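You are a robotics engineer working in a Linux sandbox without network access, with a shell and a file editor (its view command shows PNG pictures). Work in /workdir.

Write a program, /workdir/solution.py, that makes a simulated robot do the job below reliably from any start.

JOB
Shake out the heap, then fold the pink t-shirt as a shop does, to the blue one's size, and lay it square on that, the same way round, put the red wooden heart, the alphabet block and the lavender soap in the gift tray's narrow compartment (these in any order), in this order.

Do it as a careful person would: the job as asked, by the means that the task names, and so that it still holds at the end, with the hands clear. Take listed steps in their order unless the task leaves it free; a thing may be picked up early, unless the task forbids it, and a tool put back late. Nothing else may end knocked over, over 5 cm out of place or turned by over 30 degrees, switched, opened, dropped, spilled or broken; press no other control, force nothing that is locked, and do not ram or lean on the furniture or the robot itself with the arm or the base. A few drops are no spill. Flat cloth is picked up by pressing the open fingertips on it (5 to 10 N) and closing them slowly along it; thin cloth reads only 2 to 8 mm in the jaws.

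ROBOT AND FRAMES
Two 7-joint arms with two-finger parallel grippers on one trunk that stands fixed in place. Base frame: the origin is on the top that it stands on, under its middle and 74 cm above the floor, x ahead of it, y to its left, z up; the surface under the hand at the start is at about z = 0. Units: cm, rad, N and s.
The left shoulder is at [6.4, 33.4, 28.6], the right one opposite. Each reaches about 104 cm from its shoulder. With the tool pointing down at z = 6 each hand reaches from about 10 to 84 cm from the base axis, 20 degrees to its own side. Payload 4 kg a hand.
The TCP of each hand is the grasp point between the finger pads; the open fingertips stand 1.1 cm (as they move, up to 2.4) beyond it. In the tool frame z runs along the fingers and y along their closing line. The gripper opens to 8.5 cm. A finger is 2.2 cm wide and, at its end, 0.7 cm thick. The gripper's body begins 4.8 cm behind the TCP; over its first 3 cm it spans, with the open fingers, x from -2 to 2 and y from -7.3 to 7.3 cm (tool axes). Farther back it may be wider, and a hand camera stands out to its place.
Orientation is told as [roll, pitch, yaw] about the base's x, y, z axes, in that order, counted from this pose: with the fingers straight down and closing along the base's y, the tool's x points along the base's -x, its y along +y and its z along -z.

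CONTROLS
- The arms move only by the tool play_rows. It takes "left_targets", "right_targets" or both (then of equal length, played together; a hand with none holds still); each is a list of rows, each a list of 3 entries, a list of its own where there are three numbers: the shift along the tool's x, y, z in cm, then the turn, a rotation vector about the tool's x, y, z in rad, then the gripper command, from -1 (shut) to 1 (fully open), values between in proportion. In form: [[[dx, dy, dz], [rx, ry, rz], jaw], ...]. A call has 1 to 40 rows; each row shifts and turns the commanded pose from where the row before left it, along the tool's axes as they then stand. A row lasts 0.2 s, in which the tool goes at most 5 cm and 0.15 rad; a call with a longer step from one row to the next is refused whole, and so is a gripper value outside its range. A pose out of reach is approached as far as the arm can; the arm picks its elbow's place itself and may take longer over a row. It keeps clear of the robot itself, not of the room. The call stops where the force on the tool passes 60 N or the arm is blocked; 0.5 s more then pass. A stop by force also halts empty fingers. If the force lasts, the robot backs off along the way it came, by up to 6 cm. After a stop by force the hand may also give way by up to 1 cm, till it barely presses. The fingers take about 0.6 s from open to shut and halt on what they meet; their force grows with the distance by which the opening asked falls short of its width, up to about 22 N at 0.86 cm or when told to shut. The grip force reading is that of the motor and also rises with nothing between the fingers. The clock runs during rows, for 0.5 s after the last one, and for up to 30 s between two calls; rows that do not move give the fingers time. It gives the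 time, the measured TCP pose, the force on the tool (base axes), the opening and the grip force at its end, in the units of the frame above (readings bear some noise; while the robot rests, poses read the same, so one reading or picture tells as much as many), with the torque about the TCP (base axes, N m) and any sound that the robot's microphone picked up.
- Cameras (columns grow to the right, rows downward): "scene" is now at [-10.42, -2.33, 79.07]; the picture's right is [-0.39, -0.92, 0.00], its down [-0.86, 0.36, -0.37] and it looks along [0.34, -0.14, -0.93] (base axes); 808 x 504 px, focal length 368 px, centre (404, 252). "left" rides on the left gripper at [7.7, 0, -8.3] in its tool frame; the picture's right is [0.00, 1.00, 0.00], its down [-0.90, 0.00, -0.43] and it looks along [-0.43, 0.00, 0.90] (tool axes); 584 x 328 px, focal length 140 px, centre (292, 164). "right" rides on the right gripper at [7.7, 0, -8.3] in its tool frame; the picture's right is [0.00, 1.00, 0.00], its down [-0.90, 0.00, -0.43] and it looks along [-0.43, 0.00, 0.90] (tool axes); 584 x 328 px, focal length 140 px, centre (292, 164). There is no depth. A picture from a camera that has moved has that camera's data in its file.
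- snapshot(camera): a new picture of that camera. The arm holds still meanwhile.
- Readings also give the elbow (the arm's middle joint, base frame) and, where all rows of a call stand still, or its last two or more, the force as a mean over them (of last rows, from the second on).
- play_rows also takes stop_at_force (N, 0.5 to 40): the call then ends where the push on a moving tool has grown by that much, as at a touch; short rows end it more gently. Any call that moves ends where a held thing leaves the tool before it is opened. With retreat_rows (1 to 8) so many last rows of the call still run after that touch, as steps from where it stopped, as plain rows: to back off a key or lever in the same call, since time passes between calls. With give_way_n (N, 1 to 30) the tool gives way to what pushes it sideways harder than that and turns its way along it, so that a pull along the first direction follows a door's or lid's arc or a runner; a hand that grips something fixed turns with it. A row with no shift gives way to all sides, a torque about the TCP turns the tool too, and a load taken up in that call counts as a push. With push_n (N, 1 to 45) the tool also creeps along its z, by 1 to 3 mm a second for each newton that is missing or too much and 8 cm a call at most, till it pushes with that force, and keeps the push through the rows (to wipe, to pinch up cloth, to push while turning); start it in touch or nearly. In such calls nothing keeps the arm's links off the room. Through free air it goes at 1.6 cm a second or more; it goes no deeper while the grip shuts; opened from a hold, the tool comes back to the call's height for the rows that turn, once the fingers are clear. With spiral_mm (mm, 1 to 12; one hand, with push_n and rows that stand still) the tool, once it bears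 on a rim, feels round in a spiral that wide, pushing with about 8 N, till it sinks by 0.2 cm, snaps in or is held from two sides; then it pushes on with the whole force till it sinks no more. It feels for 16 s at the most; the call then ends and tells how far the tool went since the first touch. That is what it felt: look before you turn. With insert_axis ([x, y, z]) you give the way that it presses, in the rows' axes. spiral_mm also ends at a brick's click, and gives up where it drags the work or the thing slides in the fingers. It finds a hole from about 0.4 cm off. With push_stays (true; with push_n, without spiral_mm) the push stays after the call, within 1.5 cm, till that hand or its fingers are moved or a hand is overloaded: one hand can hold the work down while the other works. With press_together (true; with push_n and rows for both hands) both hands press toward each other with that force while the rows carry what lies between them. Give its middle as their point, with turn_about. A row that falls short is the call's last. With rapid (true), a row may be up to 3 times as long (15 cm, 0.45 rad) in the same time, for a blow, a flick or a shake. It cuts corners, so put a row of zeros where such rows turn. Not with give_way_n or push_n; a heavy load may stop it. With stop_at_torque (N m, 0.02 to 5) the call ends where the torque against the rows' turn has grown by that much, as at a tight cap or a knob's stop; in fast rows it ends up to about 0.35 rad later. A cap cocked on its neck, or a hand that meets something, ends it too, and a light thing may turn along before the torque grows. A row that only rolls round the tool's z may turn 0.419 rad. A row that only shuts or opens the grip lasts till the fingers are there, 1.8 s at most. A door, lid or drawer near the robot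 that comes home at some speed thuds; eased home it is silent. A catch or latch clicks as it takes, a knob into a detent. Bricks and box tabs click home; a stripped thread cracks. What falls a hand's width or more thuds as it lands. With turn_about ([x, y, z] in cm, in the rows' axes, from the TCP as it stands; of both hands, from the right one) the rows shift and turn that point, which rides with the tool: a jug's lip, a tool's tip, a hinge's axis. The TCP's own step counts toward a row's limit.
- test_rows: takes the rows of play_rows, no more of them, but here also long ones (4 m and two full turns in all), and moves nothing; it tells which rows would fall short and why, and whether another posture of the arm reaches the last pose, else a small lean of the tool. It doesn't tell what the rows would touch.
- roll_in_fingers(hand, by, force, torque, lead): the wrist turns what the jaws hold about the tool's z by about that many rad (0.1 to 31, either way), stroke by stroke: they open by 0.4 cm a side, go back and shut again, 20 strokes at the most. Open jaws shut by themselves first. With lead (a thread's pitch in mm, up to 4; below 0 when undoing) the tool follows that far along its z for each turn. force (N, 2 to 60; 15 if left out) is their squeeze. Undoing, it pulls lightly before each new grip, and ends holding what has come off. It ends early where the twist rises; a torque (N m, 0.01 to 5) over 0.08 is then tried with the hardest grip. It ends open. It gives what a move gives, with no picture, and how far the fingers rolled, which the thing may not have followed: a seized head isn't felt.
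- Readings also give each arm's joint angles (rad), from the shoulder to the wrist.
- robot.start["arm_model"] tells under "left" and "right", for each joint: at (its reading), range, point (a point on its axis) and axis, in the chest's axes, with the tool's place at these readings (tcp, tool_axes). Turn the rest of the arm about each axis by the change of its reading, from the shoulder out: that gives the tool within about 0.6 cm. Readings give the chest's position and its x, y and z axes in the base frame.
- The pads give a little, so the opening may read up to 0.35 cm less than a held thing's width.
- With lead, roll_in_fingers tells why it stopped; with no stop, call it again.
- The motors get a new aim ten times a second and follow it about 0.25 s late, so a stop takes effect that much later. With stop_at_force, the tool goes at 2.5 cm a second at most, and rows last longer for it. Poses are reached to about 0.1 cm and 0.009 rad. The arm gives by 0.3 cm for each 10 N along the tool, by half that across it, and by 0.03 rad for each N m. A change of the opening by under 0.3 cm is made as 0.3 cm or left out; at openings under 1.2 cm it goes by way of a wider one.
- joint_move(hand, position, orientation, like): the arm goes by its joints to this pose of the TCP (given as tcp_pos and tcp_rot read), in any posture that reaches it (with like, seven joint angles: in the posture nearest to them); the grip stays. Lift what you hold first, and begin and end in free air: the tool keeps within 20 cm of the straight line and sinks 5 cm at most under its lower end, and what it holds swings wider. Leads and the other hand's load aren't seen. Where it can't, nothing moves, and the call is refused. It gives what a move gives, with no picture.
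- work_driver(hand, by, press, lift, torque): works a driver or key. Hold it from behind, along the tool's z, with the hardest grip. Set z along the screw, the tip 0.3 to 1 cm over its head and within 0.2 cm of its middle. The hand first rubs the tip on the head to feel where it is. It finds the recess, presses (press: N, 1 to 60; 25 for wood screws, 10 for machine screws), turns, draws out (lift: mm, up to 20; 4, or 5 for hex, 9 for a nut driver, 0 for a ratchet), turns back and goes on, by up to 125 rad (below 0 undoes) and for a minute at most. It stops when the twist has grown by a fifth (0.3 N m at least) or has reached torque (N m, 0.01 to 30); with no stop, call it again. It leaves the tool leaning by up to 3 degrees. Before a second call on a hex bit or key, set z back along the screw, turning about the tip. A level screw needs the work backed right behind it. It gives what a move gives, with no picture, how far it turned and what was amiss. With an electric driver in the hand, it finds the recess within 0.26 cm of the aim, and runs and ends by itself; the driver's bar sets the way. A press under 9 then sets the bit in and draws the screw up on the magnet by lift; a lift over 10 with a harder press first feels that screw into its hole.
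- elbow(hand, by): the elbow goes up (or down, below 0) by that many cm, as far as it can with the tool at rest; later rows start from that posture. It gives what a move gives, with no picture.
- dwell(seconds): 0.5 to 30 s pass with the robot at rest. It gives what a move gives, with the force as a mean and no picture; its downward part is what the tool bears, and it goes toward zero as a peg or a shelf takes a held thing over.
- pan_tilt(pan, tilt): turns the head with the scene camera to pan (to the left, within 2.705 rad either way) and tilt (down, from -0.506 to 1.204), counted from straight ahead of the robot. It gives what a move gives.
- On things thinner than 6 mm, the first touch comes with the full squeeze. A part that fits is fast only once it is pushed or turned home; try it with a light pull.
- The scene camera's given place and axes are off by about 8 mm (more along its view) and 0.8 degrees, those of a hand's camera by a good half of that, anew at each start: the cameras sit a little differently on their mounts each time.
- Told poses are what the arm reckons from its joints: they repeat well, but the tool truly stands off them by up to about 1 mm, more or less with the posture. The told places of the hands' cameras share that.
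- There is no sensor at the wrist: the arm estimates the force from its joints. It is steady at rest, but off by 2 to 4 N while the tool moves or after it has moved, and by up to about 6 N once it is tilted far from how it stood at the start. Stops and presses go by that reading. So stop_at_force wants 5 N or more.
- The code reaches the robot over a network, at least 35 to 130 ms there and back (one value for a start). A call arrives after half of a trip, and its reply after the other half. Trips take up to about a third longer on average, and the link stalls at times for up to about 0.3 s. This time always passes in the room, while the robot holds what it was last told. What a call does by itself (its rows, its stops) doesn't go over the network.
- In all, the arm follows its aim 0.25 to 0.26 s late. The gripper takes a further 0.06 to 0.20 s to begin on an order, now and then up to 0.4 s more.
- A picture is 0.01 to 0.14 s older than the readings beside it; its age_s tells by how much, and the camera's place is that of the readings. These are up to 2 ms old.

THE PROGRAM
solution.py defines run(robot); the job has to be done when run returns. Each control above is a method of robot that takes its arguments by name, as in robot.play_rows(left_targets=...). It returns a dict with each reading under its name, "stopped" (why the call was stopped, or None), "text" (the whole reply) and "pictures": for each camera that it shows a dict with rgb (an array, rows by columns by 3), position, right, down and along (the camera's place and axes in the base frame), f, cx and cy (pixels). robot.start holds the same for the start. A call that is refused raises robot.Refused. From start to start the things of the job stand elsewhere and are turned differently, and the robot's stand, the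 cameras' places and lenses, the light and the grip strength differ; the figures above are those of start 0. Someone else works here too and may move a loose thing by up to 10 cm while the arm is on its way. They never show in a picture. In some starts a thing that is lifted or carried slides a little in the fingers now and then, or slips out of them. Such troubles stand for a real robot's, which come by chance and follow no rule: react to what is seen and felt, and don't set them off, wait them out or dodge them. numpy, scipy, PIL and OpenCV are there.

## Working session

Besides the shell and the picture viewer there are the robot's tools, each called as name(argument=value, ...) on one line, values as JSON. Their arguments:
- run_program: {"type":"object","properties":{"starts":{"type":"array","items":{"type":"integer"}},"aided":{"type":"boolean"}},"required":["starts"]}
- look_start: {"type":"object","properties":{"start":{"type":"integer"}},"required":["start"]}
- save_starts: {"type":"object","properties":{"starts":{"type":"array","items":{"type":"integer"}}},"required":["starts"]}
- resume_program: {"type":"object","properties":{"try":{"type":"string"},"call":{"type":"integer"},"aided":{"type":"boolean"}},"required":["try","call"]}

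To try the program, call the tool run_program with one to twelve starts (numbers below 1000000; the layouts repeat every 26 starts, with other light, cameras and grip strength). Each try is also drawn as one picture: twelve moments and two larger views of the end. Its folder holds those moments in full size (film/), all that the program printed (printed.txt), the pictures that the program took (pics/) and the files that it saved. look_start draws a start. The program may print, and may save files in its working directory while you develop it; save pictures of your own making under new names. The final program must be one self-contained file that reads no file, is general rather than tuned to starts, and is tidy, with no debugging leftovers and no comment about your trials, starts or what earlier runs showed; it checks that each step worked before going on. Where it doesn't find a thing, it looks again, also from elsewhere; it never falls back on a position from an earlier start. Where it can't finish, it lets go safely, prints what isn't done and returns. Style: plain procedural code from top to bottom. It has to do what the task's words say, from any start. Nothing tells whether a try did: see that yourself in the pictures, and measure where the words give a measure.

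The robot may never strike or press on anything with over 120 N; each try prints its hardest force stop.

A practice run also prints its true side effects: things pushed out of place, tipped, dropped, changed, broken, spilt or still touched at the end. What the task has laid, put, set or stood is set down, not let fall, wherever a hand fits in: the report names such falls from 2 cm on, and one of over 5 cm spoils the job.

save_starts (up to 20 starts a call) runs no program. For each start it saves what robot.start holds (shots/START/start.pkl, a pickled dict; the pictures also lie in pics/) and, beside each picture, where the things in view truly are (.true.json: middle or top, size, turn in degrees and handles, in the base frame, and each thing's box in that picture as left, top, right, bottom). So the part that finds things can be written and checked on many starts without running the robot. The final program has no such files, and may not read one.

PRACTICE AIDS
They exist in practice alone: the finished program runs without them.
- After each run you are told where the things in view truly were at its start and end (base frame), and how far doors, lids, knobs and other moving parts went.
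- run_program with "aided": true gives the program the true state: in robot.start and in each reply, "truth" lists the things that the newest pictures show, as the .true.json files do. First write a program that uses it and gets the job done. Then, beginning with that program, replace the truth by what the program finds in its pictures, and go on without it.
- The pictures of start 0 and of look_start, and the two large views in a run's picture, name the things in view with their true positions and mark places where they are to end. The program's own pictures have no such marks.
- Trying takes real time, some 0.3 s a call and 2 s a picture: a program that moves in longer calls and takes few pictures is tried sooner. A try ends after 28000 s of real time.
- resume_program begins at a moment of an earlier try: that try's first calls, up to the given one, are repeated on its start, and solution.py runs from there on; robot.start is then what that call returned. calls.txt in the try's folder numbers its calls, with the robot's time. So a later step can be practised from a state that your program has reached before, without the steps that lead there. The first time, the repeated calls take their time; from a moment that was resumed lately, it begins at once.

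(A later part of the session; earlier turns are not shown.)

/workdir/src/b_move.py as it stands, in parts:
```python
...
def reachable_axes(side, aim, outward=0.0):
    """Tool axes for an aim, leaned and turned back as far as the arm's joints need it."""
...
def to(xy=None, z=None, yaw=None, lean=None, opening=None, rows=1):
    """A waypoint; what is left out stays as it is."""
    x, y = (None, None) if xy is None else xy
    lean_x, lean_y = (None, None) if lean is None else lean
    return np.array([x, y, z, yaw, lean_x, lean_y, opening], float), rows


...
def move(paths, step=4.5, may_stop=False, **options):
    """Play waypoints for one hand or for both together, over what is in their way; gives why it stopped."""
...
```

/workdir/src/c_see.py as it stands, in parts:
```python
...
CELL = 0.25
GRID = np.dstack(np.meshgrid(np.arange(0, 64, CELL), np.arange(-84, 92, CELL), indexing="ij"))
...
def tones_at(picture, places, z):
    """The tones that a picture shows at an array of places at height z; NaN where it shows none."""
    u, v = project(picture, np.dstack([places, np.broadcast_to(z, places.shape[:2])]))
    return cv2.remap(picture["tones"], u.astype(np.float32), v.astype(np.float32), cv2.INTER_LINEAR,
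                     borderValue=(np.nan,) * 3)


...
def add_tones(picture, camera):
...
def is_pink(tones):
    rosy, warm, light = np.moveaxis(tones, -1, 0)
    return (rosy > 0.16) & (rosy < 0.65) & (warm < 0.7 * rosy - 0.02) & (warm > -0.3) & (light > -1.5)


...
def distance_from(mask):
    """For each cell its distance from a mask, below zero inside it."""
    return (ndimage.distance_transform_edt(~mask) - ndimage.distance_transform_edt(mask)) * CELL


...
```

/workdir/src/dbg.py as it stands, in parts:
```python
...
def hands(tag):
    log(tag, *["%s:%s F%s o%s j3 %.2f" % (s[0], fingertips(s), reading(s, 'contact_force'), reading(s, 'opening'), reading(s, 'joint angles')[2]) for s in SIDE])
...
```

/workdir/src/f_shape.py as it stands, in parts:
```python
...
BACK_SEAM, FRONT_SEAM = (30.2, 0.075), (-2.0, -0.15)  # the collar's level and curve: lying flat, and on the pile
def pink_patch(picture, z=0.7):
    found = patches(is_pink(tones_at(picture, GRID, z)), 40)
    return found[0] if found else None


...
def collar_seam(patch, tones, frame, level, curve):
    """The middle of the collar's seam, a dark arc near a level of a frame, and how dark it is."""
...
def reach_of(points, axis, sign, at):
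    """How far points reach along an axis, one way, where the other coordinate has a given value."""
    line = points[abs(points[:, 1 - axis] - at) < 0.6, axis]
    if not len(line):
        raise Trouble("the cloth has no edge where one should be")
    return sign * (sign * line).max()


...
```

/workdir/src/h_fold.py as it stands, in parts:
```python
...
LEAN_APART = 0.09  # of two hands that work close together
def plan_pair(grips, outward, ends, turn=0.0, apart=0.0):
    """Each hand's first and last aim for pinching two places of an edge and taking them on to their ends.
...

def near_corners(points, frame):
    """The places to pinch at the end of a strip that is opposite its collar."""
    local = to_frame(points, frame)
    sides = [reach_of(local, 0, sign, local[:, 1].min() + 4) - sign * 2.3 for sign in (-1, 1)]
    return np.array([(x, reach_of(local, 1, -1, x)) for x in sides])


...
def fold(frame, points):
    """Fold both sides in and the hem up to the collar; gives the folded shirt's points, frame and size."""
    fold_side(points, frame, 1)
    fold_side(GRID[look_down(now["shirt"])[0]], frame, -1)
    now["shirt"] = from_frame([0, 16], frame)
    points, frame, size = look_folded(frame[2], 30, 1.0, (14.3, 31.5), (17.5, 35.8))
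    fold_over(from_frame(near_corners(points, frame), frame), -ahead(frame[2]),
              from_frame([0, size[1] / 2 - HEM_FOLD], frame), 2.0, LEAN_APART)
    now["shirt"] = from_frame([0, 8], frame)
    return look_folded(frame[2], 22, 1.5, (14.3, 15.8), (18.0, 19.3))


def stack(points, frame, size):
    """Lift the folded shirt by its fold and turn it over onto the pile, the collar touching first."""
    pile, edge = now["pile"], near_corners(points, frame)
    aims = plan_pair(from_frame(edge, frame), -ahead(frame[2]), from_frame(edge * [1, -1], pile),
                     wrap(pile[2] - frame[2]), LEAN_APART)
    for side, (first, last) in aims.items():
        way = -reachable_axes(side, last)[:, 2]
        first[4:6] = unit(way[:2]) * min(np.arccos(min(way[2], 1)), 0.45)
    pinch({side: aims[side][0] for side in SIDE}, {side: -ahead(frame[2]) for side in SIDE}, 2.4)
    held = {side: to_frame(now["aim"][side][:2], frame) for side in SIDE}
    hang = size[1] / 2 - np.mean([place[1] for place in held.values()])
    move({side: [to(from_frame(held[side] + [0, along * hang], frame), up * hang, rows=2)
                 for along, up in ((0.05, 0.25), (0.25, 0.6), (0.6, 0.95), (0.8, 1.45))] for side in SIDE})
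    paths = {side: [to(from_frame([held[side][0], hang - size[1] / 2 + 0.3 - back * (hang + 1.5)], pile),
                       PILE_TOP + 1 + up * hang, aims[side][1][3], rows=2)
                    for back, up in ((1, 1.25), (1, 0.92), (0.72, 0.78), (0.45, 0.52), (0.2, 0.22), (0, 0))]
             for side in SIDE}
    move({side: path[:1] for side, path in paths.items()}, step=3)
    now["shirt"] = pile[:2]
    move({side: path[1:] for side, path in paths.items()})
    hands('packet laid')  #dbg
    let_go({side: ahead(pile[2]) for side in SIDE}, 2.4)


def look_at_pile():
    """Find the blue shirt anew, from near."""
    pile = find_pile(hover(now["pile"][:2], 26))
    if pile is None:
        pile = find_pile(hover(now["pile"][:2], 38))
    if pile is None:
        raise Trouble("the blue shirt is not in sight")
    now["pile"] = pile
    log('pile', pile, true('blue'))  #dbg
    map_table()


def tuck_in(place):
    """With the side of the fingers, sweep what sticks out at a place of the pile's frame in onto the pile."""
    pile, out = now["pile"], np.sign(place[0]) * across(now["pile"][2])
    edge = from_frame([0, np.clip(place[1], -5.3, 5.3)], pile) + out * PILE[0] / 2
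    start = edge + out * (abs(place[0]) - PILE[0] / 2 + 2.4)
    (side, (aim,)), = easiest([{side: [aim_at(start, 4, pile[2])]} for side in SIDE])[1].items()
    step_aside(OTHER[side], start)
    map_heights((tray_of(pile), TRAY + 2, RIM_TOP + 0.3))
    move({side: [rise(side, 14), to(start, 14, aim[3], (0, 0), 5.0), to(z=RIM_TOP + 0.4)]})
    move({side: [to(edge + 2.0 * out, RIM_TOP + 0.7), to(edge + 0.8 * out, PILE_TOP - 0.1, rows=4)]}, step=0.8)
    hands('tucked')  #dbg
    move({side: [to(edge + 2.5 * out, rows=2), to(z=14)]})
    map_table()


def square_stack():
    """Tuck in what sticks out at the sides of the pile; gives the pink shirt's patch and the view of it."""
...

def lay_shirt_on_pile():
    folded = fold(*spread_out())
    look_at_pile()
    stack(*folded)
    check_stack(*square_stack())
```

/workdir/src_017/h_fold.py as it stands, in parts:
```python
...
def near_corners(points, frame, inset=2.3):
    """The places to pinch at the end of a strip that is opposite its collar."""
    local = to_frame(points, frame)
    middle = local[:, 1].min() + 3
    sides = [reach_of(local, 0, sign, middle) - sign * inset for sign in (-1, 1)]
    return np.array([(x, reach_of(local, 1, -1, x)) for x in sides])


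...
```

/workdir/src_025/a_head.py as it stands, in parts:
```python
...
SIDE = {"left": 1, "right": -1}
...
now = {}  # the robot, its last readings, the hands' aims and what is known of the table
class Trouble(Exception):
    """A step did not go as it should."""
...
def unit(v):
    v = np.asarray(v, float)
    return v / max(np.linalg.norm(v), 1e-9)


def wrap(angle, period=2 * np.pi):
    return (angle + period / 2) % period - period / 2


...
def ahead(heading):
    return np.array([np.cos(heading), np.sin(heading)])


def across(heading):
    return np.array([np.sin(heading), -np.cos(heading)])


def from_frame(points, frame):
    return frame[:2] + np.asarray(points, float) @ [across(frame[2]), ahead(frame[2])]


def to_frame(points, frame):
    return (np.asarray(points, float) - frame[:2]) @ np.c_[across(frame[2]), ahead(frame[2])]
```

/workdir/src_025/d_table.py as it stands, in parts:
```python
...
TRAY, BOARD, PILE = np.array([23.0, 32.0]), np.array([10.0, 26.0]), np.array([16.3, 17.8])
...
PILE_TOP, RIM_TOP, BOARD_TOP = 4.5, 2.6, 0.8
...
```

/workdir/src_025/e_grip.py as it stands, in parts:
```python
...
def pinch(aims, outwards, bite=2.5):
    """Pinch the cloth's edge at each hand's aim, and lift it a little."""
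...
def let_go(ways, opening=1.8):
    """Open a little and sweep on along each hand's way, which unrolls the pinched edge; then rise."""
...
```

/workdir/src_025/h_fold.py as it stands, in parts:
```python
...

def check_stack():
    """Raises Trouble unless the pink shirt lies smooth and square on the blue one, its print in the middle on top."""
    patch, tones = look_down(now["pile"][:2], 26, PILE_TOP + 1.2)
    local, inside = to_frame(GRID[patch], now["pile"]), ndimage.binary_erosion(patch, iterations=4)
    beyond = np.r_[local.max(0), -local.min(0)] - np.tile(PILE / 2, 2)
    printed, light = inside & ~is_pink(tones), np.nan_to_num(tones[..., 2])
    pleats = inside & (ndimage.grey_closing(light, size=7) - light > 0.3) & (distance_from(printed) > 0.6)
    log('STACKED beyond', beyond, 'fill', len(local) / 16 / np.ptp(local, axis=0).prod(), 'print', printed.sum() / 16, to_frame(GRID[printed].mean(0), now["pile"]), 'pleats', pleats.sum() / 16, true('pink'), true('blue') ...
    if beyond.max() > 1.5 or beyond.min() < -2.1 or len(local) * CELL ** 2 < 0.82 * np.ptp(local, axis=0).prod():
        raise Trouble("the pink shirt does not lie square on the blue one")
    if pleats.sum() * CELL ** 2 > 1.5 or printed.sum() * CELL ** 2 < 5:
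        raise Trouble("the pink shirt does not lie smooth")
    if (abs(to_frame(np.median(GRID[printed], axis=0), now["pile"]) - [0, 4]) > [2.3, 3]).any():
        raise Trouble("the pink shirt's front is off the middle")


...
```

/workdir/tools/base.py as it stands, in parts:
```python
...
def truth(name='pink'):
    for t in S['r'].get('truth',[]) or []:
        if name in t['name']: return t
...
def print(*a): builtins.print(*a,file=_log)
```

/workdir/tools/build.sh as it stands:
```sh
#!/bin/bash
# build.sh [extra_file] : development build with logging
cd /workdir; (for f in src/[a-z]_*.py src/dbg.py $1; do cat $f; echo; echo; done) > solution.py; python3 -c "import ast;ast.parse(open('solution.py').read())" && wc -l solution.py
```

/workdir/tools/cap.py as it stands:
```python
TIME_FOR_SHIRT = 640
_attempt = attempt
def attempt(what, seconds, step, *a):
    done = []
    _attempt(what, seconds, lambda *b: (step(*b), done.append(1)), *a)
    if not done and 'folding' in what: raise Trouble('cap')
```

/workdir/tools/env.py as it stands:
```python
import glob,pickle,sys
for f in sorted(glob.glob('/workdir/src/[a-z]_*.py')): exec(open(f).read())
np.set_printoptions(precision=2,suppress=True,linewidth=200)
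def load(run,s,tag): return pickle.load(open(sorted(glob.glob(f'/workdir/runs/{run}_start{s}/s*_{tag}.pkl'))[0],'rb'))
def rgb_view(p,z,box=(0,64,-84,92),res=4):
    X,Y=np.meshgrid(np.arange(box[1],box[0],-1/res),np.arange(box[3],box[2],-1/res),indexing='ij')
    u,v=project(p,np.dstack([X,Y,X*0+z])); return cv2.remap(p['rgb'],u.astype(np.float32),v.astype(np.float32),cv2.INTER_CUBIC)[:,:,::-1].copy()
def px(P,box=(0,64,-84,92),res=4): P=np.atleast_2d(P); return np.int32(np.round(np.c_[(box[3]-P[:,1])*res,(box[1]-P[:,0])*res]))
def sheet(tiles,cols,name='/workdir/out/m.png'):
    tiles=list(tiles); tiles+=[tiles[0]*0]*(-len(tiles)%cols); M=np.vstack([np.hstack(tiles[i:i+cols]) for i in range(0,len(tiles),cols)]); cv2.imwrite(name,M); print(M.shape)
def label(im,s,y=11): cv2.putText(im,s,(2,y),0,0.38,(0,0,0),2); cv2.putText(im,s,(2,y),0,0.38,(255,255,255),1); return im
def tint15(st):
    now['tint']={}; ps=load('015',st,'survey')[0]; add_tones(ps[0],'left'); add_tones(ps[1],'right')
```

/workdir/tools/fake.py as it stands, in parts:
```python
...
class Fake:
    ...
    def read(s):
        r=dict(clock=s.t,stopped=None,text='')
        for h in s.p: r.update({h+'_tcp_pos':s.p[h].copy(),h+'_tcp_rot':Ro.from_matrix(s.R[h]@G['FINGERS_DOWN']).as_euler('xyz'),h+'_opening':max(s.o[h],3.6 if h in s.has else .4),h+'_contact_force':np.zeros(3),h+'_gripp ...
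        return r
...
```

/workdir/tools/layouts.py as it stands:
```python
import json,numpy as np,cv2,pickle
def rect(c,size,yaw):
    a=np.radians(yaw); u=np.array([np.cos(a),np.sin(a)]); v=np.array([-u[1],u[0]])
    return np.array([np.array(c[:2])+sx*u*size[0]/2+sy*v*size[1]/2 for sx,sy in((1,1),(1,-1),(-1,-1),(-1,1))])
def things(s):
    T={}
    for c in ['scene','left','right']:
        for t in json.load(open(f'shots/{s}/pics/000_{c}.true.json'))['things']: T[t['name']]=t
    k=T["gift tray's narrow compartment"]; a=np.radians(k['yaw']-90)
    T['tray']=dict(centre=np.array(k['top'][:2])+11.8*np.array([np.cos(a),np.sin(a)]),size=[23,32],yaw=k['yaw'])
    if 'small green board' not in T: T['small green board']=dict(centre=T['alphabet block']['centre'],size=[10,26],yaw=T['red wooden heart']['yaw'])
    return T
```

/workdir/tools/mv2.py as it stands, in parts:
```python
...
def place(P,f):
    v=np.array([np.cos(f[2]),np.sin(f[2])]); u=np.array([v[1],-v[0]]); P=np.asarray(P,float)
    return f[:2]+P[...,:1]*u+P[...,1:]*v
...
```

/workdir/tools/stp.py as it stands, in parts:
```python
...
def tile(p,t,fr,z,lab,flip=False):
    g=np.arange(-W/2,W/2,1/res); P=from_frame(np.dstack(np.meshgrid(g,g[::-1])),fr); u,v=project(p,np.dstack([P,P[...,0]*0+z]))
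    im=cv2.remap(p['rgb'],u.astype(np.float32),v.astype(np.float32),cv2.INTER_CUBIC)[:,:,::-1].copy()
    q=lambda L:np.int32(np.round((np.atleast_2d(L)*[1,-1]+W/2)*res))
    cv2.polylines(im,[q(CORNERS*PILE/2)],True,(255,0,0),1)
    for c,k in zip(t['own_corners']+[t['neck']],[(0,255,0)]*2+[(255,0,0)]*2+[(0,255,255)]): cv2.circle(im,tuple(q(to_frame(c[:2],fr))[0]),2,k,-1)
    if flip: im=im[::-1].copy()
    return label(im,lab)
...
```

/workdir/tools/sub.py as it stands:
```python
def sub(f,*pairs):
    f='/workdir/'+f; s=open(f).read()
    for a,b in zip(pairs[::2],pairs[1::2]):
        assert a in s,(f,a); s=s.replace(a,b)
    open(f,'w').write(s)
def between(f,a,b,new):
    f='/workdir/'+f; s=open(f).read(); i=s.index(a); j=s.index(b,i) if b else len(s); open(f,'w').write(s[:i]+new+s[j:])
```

View /workdir/out/m.png

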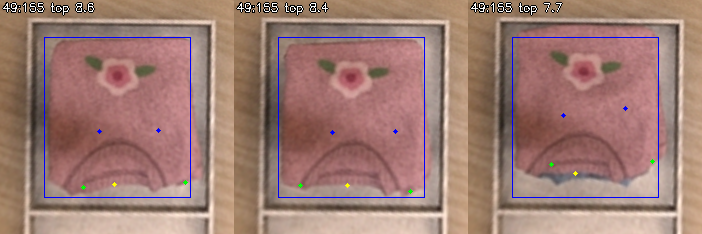

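```bash
cd /workdir; cp -r src src_036; python3 - <<'E'
exec(open('/workdir/tools/sub.py').read())
f='src/h_fold.py'
sub(f,'''def near_corners(points, frame):
    """The places to pinch at the end of a strip that is opposite its collar."""''','''def near_corners(points, frame, inset):
    """The places to pinch at the end of a strip that is opposite its collar."""''',
"- sign * 2.3 for sign","- sign * inset for sign",
"from_frame(near_corners(points, frame), frame)","from_frame(near_corners(points, frame, 2.3), frame)")
between(f,'def stack(points','def look_at_pile','''def stack(points, frame, size):
    """Lift the folded shirt by its fold and turn it over onto the pile, the collar touching first.

    While it hangs the hands draw and lean apart, which keeps its side folds from unrolling."""
    pile, edge = now["pile"], near_corners(points, frame, 1.8)
    aims = plan_pair(from_frame(edge, frame), -ahead(frame[2]), from_frame(edge * [1, -1], pile),
                     wrap(pile[2] - frame[2]), LEAN_APART)
    for side, (first, last) in aims.items():
        way = -reachable_axes(side, last)[:, 2]
        first[4:6] = unit(way[:2]) * min(np.arccos(min(way[2], 1)), 0.45)
    pinch({side: aims[side][0] for side in SIDE}, {side: -ahead(frame[2]) for side in SIDE}, 2.4)
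    held = {side: to_frame(now["aim"][side][:2], frame) for side in SIDE}
    hang = size[1] / 2 - np.mean([place[1] for place in held.values()])
    lifts, lays = {}, {}
    for side, (x, y) in held.items():
        lean, apart, last = now["aim"][side][4:6], -0.32 * SIDE[side], hang - size[1] / 2 - 0.6
        lifts[side] = [to(from_frame([1.07 * x, y + along * hang], frame), up * hang,
                          lean=lean + apart * min(up, 1) * across(frame[2]), rows=2)
                       for along, up in ((0.05, 0.25), (0.25, 0.6), (0.6, 0.95), (0.8, 1.45))]
        lays[side] = [to(from_frame([1.07 * x - 0.2 - 0.5 * back, last - back * (hang + 1.5)], pile), PILE_TOP + 1 + up * hang,
                         aims[side][1][3], lean + apart * min(2 * back, 1) * across(pile[2]), rows=2)
                      for back, up in ((1, 1.25), (1, 0.92), (0.72, 0.78), (0.45, 0.52), (0.2, 0.22), (0, 0))]
    move(lifts)
    move({side: path[:1] for side, path in lays.items()}, step=3)
    now["shirt"] = pile[:2]
    move({side: path[1:] for side, path in lays.items()})
    hands('packet laid')  #dbg
    let_go({side: ahead(pile[2]) for side in SIDE}, 2.4)


''')
between(f,'def tuck_in','def lay_shirt_on_pile','''def sticking_out(local):
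    """By how much a folded shirt's points reach beyond its sides and beyond its fold."""
    return max((sign * local[:, axis]).max()
               - np.median([sign * reach_of(local, axis, sign, at) for at in np.linspace(-6, 6, 13) + local[:, 1 - axis].mean()])
               for axis, sign in ((0, -1), (0, 1), (1, 1)))


def check_stack():
    """Raises Trouble unless the pink shirt lies smooth and square on the blue one, its collar in the middle on top."""
    patch, tones = look_down(now["pile"][:2], 26, PILE_TOP + 1.4)
    local, inside = to_frame(GRID[patch], now["pile"]), ndimage.binary_erosion(patch, iterations=4)
    beyond, size = np.r_[local.max(0), -local.min(0)] - np.tile(PILE / 2, 2), np.ptp(local, axis=0)
    printed, light = inside & ~is_pink(tones), np.nan_to_num(tones[..., 2])
    pleats = inside & (ndimage.grey_closing(light, size=7) - light > 0.3) & (distance_from(printed) > 0.6)
    collar, darkness = collar_seam(patch, tones, now["pile"], *FRONT_SEAM)
    log('STACKED beyond', beyond, 'fill', len(local) / 16 / size.prod(), 'out', sticking_out(local), 'print', printed.sum() / 16, 'collar', collar, darkness, 'pleats', pleats.sum() / 16, true('pink'), true('blue'))  #dbg
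    if (beyond.max() > 1.4 or beyond.min() < -2.0 or abs(size - PILE).max() > 2.2 or sticking_out(local) > 1.4
            or len(local) * CELL ** 2 < 0.83 * size.prod()):
        raise Trouble("the pink shirt does not lie square on the blue one")
    if pleats.sum() * CELL ** 2 > 1.5 or printed.sum() * CELL ** 2 < 5:
        raise Trouble("the pink shirt does not lie smooth")
    if darkness < 0.04 or abs(collar[0] - local[:, 0].mean()) > 2.0:
        raise Trouble("the pink shirt's collar is not in the middle")


''')
sub(f,"check_stack(*square_stack())","check_stack()")
E
cat > tools/chk.py <<'E'
exec(open('/workdir/tools/env.py').read())
def log(*a): print(*[round(float(x),2) if isinstance(x,(float,np.floating)) else x for x in a[:-2]],end=' ')
def true(n): return None
np.set_printoptions(precision=1,suppress=True,linewidth=200)
for a in sys.argv[1:]:
    r,s,n=a.split(':'); things,truth,tint=pickle.load(open(glob.glob(f'runs/{r}_start{s}/s{int(n):03d}_*.pkl')[0],'rb')); now['tint']=tint
    b=truth['folded blue baby t-shirt']; now['pile']=np.r_[b['centre'][:2],np.radians(b['yaw']-90)]; p=add_tones(things[0],things[1])
    look_down=lambda m,z,h:(pink_patch(p,h),tones_at(p,GRID,h)); print(a,end=' ')
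    try: check_stack(); print('ok')
    except Trouble as e: print(str(e)[15:32])
E
python3 tools/chk.py 027:30:263 027:33:379 027:35:239 027:37:212 027:38:196 027:38:370 027:45:392 027:46:309 027:49:151 027:49:322 027:53:176 027:53:346 027:57:186 027:57:358 027:80:216 027:93:188 029:49:155 030:49:155 032:49:155 034:49:155 035:49:155 036:49:155
```

```text
027:30:263 STACKED beyond [ 1.6  0.8 -1.1 -1. ] fill 0.83 out 1.24 print 7.81 collar [ 2.8 -2.5] 0.12 pleats 0.0 does not lie squa
027:33:379 STACKED beyond [ 1.7  1.8 -0.3 -1.3] fill 0.84 out 0.69 print 8.06 collar [ 1.  -0.5] 0.1 pleats 0.0 does not lie squa
027:35:239 STACKED beyond [ 0.9  1.2 -0.7 -1.4] fill 0.9 out 0.51 print 7.25 collar [ 2. -1.] 0.08 pleats 0.0 ok
027:37:212 STACKED beyond [ 0.4  0.7  2.  -1.1] fill 0.84 out 0.73 print 8.62 collar [-0.2 -2.8] 0.12 pleats 0.62 does not lie squa
027:38:196 STACKED beyond [ 1.5  0.7 -0.4 -0.5] fill 0.89 out 0.51 print 7.44 collar [-1. -3.] 0.1 pleats 0.0 does not lie squa
027:38:370 STACKED beyond [ 0.3  0.5  0.1 -0.6] fill 0.88 out 0.49 print 8.31 collar [-0.8 -4. ] 0.09 pleats 0.0 ok
027:45:392 STACKED beyond [ 1.1  1.6  1.8 -1.8] fill 0.83 out 1.07 print 7.25 collar [ 3.  -0.5] 0.09 pleats 1.12 does not lie squa
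027:46:309 STACKED beyond [ 1.5  0.3 -0.8 -0.3] fill 0.85 out 1.29 print 7.38 collar [-0.8 -2.2] 0.08 pleats 0.0 does not lie squa
027:49:151 STACKED beyond [ 1.8  0.8 -0.1 -1.4] fill 0.86 out 0.96 print 8.06 collar [-0.8 -2. ] 0.1 pleats 0.0 does not lie squa
027:49:322 STACKED beyond [ 2.2  1.3  1.4 -1.4] fill 0.84 out 0.74 print 9.0 collar [ 3.8 -0.8] 0.09 pleats 1.0 does not lie squa
027:53:176 STACKED beyond [ 1.6  1.  -0.2 -0.2] fill 0.83 out 0.71 print 7.75 collar [-0.2 -3. ] 0.09 pleats 0.0 does not lie squa
027:53:346 STACKED beyond [ 0.6  0.2 -0.1  1. ] fill 0.83 out 0.65 print 8.38 collar [-1.2 -3.8] 0.09 pleats 0.0 does not lie squa
027:57:186 STACKED beyond [ 1.5  2.  -1.1 -2.1] fill 0.87 out 0.76 print 7.81 collar [ 3.2 -0.2] 0.1 pleats 0.0 does not lie squa
027:57:358 STACKED beyond [ 1.1  1.9 -0.7 -1.4] fill 0.87 out 0.68 print 8.19 collar [ 0.8 -2. ] 0.09 pleats 0.0 does not lie squa
027:80:216 STACKED beyond [ 0.3 -0.1  1.7  0.4] fill 0.86 out 0.6 print 12.31 collar [-1.5 -2.8] 0.13 pleats 0.0 does not lie squa
027:93:188 STACKED beyond [ 1.2  1.4 -0.8 -1.5] fill 0.86 out 0.64 print 6.44 collar [ 2. -1.] 0.09 pleats 0.0 does not lie squa
029:49:155 STACKED beyond [ 1.8  1.2 -0.2 -1.3] fill 0.84 out 0.96 print 8.06 collar [ 0.  -1.8] 0.09 pleats 0.0 does not lie squa
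030:49:155 STACKED beyond [ 1.   1.4 -0.6 -1.6] fill 0.88 out 0.82 print 7.38 collar [-0.8 -2.2] 0.09 pleats 0.0 ok
032:49:155 STACKED beyond [ 1.   0.8 -0.2 -1.5] fill 0.91 out 0.43 print 10.12 collar [ 0.  -1.8] 0.1 pleats 0.0 ok
034:49:155 STACKED beyond [ 1.4 -0.1 -0.3 -0.3] fill 0.89 out 0.88 print 10.56 collar [ 0.5 -2.8] 0.12 pleats 0.0 ok
035:49:155 STACKED beyond [ 0.8 -0.3 -0.3 -0.2] fill 0.89 out 0.43 print 7.31 collar [ 0. -3.] 0.11 pleats 0.0 ok
036:49:155 STACKED beyond [ 1.   1.4 -0.3 -1.7] fill 0.89 out 0.65 print 8.75 collar [-0.5 -2. ] 0.1 pleats 0.0 does not lie squa
```

```bash
cd /workdir; sed -i 's/pleats.sum() \* CELL \*\* 2 > 1.5/pleats.sum() * CELL ** 2 > 1.0/' src/h_fold.py; sed -i 's/TIME_FOR_SHIRT = 640/TIME_FOR_SHIRT = 850/' tools/cap.py; cat tools/fk.sh; sed -n 1,200p tools/fake.py | cut -c1-180 | tail -45
```

```text
f() { python3 tools/fake.py $1 2>&1 | grep -E "place|pair|TROUBLE|Error|overlap|clock" | sed -E 's/^\[[0-9 ]+\] //; s/\[ *[-0-9.]+ +[-0-9.]+ +[-0-9.]+ +[-0-9.]+ +([-0-9.]+) +([-0-9.]+) +[-0-9.]+ *\]/(\1,\2)/g; s/pair//; s/tilt/t/; s/overlap/ov/' | tr '\n' '|' | cut -c1-300 | sed "s/^/$1 /"; echo; }
export -f f; echo $@ | tr ' ' '\n' | xargs -P2 -I{} bash -c "f {} > /tmp/fk_{}.txt"; for l in $@; do cat /tmp/fk_$l.txt; done | grep .
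after('fold_side',lambda r,p,f,s:(W.update(f=f),setp(ff(np.c_[np.clip(SH[:,0],-30 if s>0 else -7.8,7.8),SH[:,1]],f))))
after('fold_over',lambda r,*a:len(a)>4 and setp(ff(C*[7.8,8.6]+[0,24],W['f']),1.5))
after('stack',lambda r,*a:setp(ff([(-10.3,-8.6),(10,-8.6),(7.8,8.6),(-7.8,8.6)],pile),6))
after('tuck_in',lambda r,p:setp(ff(np.where((G['to_frame'](W['pink'],pile)[:,:1]*p[0]>0),C*[7.8,8.6],G['to_frame'](W['pink'],pile)),pile),6))
class Fake:
    class Refused(Exception): pass
    def __init__(s):
        s.p={'left':np.array([45.,20,37]),'right':np.array([40.,-40,34])}; s.R={h:G['FINGERS_DOWN'].copy() for h in s.p}; s.o={h:8.5 for h in s.p}; s.t=0; s.has={}; s.start=s.read(
    def read(s):
        r=dict(clock=s.t,stopped=None,text='')
        for h in s.p: r.update({h+'_tcp_pos':s.p[h].copy(),h+'_tcp_rot':Ro.from_matrix(s.R[h]@G['FINGERS_DOWN']).as_euler('xyz'),h+'_opening':max(s.o[h],3.6 if h in s.has else .4),
        return r
    def joint_move(s,hand,position,orientation,like): s.p[hand]=np.array(position); s.R[hand]=Ro.from_euler('xyz',orientation).as_matrix()@G['FINGERS_DOWN']; return s.read()
    def play_rows(s,**k):
        for h in s.p:
            rows=k.get(h+'_targets',[]); assert len(rows)<=40
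            for d,r,j in rows:
                assert np.linalg.norm(d)<=(15 if k.get('rapid') else 5) and np.linalg.norm(r)<=.15+.3*bool(k.get('rapid')),(d,r)
                v=s.R[h]@d; s.p[h]=s.p[h]+v; s.R[h]=s.R[h]@Ro.from_rotvec(r).as_matrix(); s.o[h]=(j+1)*4.25; tip=s.p[h]+2.4*s.R[h][:,2]
                if tip[2]<1.2 and abs(s.o[h]-3)<.1 and (abs(G['to_frame'](tip[:2],W['board']))<[6.1,14.1]).all() and v[:2]@(W['board'][:2]-tip[:2])>0:
                    for n in ('board','heart','block','soap'): W[n][:2]+=v[:2]
                if s.o[h]>3.7: s.has.pop(h,0)
                for n in ('heart','block','soap'):
                    if s.o[h]==0 and tip[2]<2 and np.linalg.norm(tip[:2]-W[n][:2])<1.5: s.has[h]=n
                if h in s.has: W[s.has[h]][[0,1,3]]=tip
        s.t+=.5+.2*max(len(k.get(h+'_targets',[])) for h in s.p); return s.read()
    def dwell(s,**k): return s.read()
    def snapshot(s,camera):
        r=s.read(); R=s.R[camera]; p=dict(position=s.p[camera]+R@[7.7,0,-8.3],right=R@[0,1,0],down=R@[-.9,0,-.43],along=R@[-.43,0,.9],f=140,cx=292,cy=164)
        im=np.full((328*3,584*3,3),(90,50,20),np.uint8)
        def poly(P,z,m,t,l=0):
            P=np.vstack([np.linspace(a,b,12) for a,b in zip(P,np.roll(P,-1,0))]); u,v=G['project'](p,np.c_[P,np.full(len(P),z)]); t+=.3
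            cv2.fillPoly(im,[np.int32(np.c_[u*3+1,v*3+1].clip(-9000,9000))],(np.exp([(m+t)/2,0,(m-t)/2])*150*np.exp(l)-4).clip(0,255).tolist())
        poly(np.array([(5,-72),(54.5,-72),(54.5,85),(5,85)]),0,0,0)
        poly(ff(C*[11.5,16],tray),2.6,0,0,.25); poly(ff(C*[11,3.7]+[0,-11.8],tray),2.6,0,0); poly(ff(C*[11,11.5]+[0,4],tray),2.6,0,0)
        poly(ff(C*[8.15,8.9],pile),4.2,.05,-.5); poly(ff(C*[5,13],W['board']),.8,-.3,-.3,-.5)
        poly(ff(C*[2.3,2],W['heart']),W['heart'][3]+1.2,.9,.6,-.3); poly(ff(C*[2.5,1.8],W['soap']),W['soap'][3]+1.5,.3,-.4)
        poly(ff(C*1.8,W['block']),W['block'][3]+3.4,0,.1,.3); poly(ff(C*.5,W['block']),W['block'][3]+3.4,0,-.3,-.7)
        poly(W['pink'],W['pz'],.37,0)
        xs=np.linspace(-4.4,4.4,9)
        if W['pz']==6: poly(ff(C*1.5+[0,4],pile),6,-.1,.1); poly(ff(np.vstack([np.c_[xs,-2-.15*xs**2],np.c_[xs,-2.3-.15*xs**2][::-1]]),pile),6,.37,0,-.3)
        if len(W['pink'])==len(SH) and W['pz']<1:
            o=(W['pink'][0]+W['pink'][-1])/2; f=np.r_[o,G['bearing']((W['pink'][6]+W['pink'][7])/2-o)]; poly(ff(np.vstack([np.c_[xs,30+.075*xs**2],np.c_[xs,30.3+.075*xs**2][::-1]])
        pass; p['rgb']=cv2.resize(im,(584,328),interpolation=cv2.INTER_AREA); r['pictures']={camera:p}; return r
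G['run'](Fake()); print('END', {k:np.round(v,1) for k,v in W.items() if k in('board','heart','block','soap')}, b['centre'], tray)
```

```bash
cd /workdir; python3 - <<'E'
import re
s=open('tools/fake.py').read()
s=re.sub(r"after\('tuck_in'.*\n","",s); s=s.replace("[(-10.3,-8.6),(10,-8.6),(7.8,8.6),(-7.8,8.6)]","C*[7.8,8.6]"); open('tools/fake.py','w').write(s)
E
tools/build.sh tools/cap.py; time bash tools/fk.sh 0 3 6 8 10 13 14 15 16 17 18 21 22 1
```

```text
1600 solution.py
0 place [ 20.4 -15.    0. ] 0.0| 0.17 (0.1,-0.) (0.1,-0.) t 0.03| 0.07 (0.,0.) (0.,0.) t 0.0| 0.45 (0.,0.5) (0.,0.4) t 0.0| 0.17 (0.,0.1) (0.,-0.1) t 0.0|clock 381|
3 place [20.4 -4.   0. ] 0.0| 0.07 (0.,0.) (0.,0.) t 0.0| 0.07 (0.,0.) (0.,0.) t 0.0| 0.34 (0.,0.2) (0.,0.) t 0.0| 0.34 (0.,0.1) (0.,-0.1) t 0.0|clock 413|
6 place [20.4 -5.   0. ] 0.0| 0.07 (0.,0.) (0.,0.) t 0.0| 0.07 (0.,0.) (0.,0.) t 0.0| 0.36 (0.,0.3) (0.,0.1) t 0.0| 0.23 (0.,0.1) (0.,-0.1) t 0.0|clock 412|
8 place [20.4 12.   0. ] 0.0| 0.07 (0.,0.) (0.,0.) t 0.0| 0.07 (0.,0.) (0.,0.) t 0.0| 0.4 (-0.,-0.3) (-0.,-0.4) t 0.01| 0.38 (0.,0.1) (-0.,-0.1) t 0.0|clock 403|
10 place [ 20.4 -12.    0. ] 0.0| 0.06 (0.,0.) (0.,0.) t 0.0| 0.07 (0.,0.) (0.,0.) t 0.0| 0.42 (0.,0.4) (0.,0.3) t 0.01| 0.18 (0.,0.1) (-0.,-0.1) t 0.0|clock 414|
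13 place [ 19.4 -16.7  -0.1] 0.02| 0.29 (0.2,-0.1) (0.2,-0.1) t 0.06| 0.07 (0.,0.) (0.,0.) t 0.0| 0.65 (0.,0.5) (0.,0.4) t 0.08| 0.17 (0.,0.1) (-0.,-0.1) t 0.0|clock 401|
14 place [20.4 10.   0. ] 0.0| 0.07 (0.,0.) (0.,0.) t 0.0| 0.07 (0.,0.) (0.,0.) t 0.0| 0.46 (0.,-0.2) (0.,-0.4) t 0.02| 0.58 (0.,0.1) (0.,-0.1) t 0.0|clock 362|
15 place [20.4 18.   0. ] 0.01| 0.08 (0.,0.) (0.,0.) t 0.0| 0.34 (0.2,0.1) (0.2,0.1) t 0.06| 0.72 (0.,-0.4) (0.,-0.5) t 0.09| 0.48 (0.,0.1) (0.,-0.1) t 0.0|clock 357|
16 place [ 20.4 -12.    0. ] 0.0| 0.06 (0.,0.) (0.,0.) t 0.0| 0.07 (0.,0.) (0.,0.) t 0.0| 0.42 (0.,0.4) (0.,0.3) t 0.01| 0.17 (0.,0.1) (-0.,-0.1) t 0.0|clock 406|
17 place [20.4 -3.   0. ] 0.0| 0.07 (0.,0.) (0.,0.) t 0.0| 0.07 (0.,0.) (0.,0.) t 0.0| 0.19 (0.,0.1) (-0.,-0.1) t 0.0| 0.3 (0.,0.1) (0.,-0.1) t 0.0|clock 376|
18 place [20.4  8.   0. ] 0.0| 0.07 (0.,0.) (0.,0.) t 0.0| 0.08 (0.,0.) (0.,0.) t 0.0| 0.37 (0.,-0.1) (0.,-0.3) t 0.01| 0.48 (0.,0.1) (0.,-0.1) t 0.0|clock 353|
21 place [ 20.6 -14.5  -0.2] 0.02| 0.16 (0.1,-0.) (0.1,-0.) t 0.03| 0.07 (0.,0.) (0.,0.) t 0.0| 0.27 (0.1,0.4) (0.,0.3) t 0.0| 0.17 (0.,0.1) (-0.,-0.1) t 0.0|clock 403|
22 place [ 20.4 -12.    0. ] 0.0| 0.06 (0.,0.) (0.,0.) t 0.0| 0.07 (0.,0.) (0.,0.) t 0.0| 0.42 (0.,0.4) (0.,0.3) t 0.01| 0.18 (0.,0.1) (-0.,-0.1) t 0.0|clock 365|
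1 place [20.4 -1.   0. ] 0.0| 0.07 (0.,0.) (0.,0.) t 0.0| 0.07 (0.,0.) (0.,0.) t 0.0| 0.19 (0.,0.1) (-0.,-0.1) t 0.0| 0.2 (0.,0.1) (0.,-0.1) t 0.0|clock 356|
real	0m54.439s
user	1m44.241s
sys	0m2.348s
```

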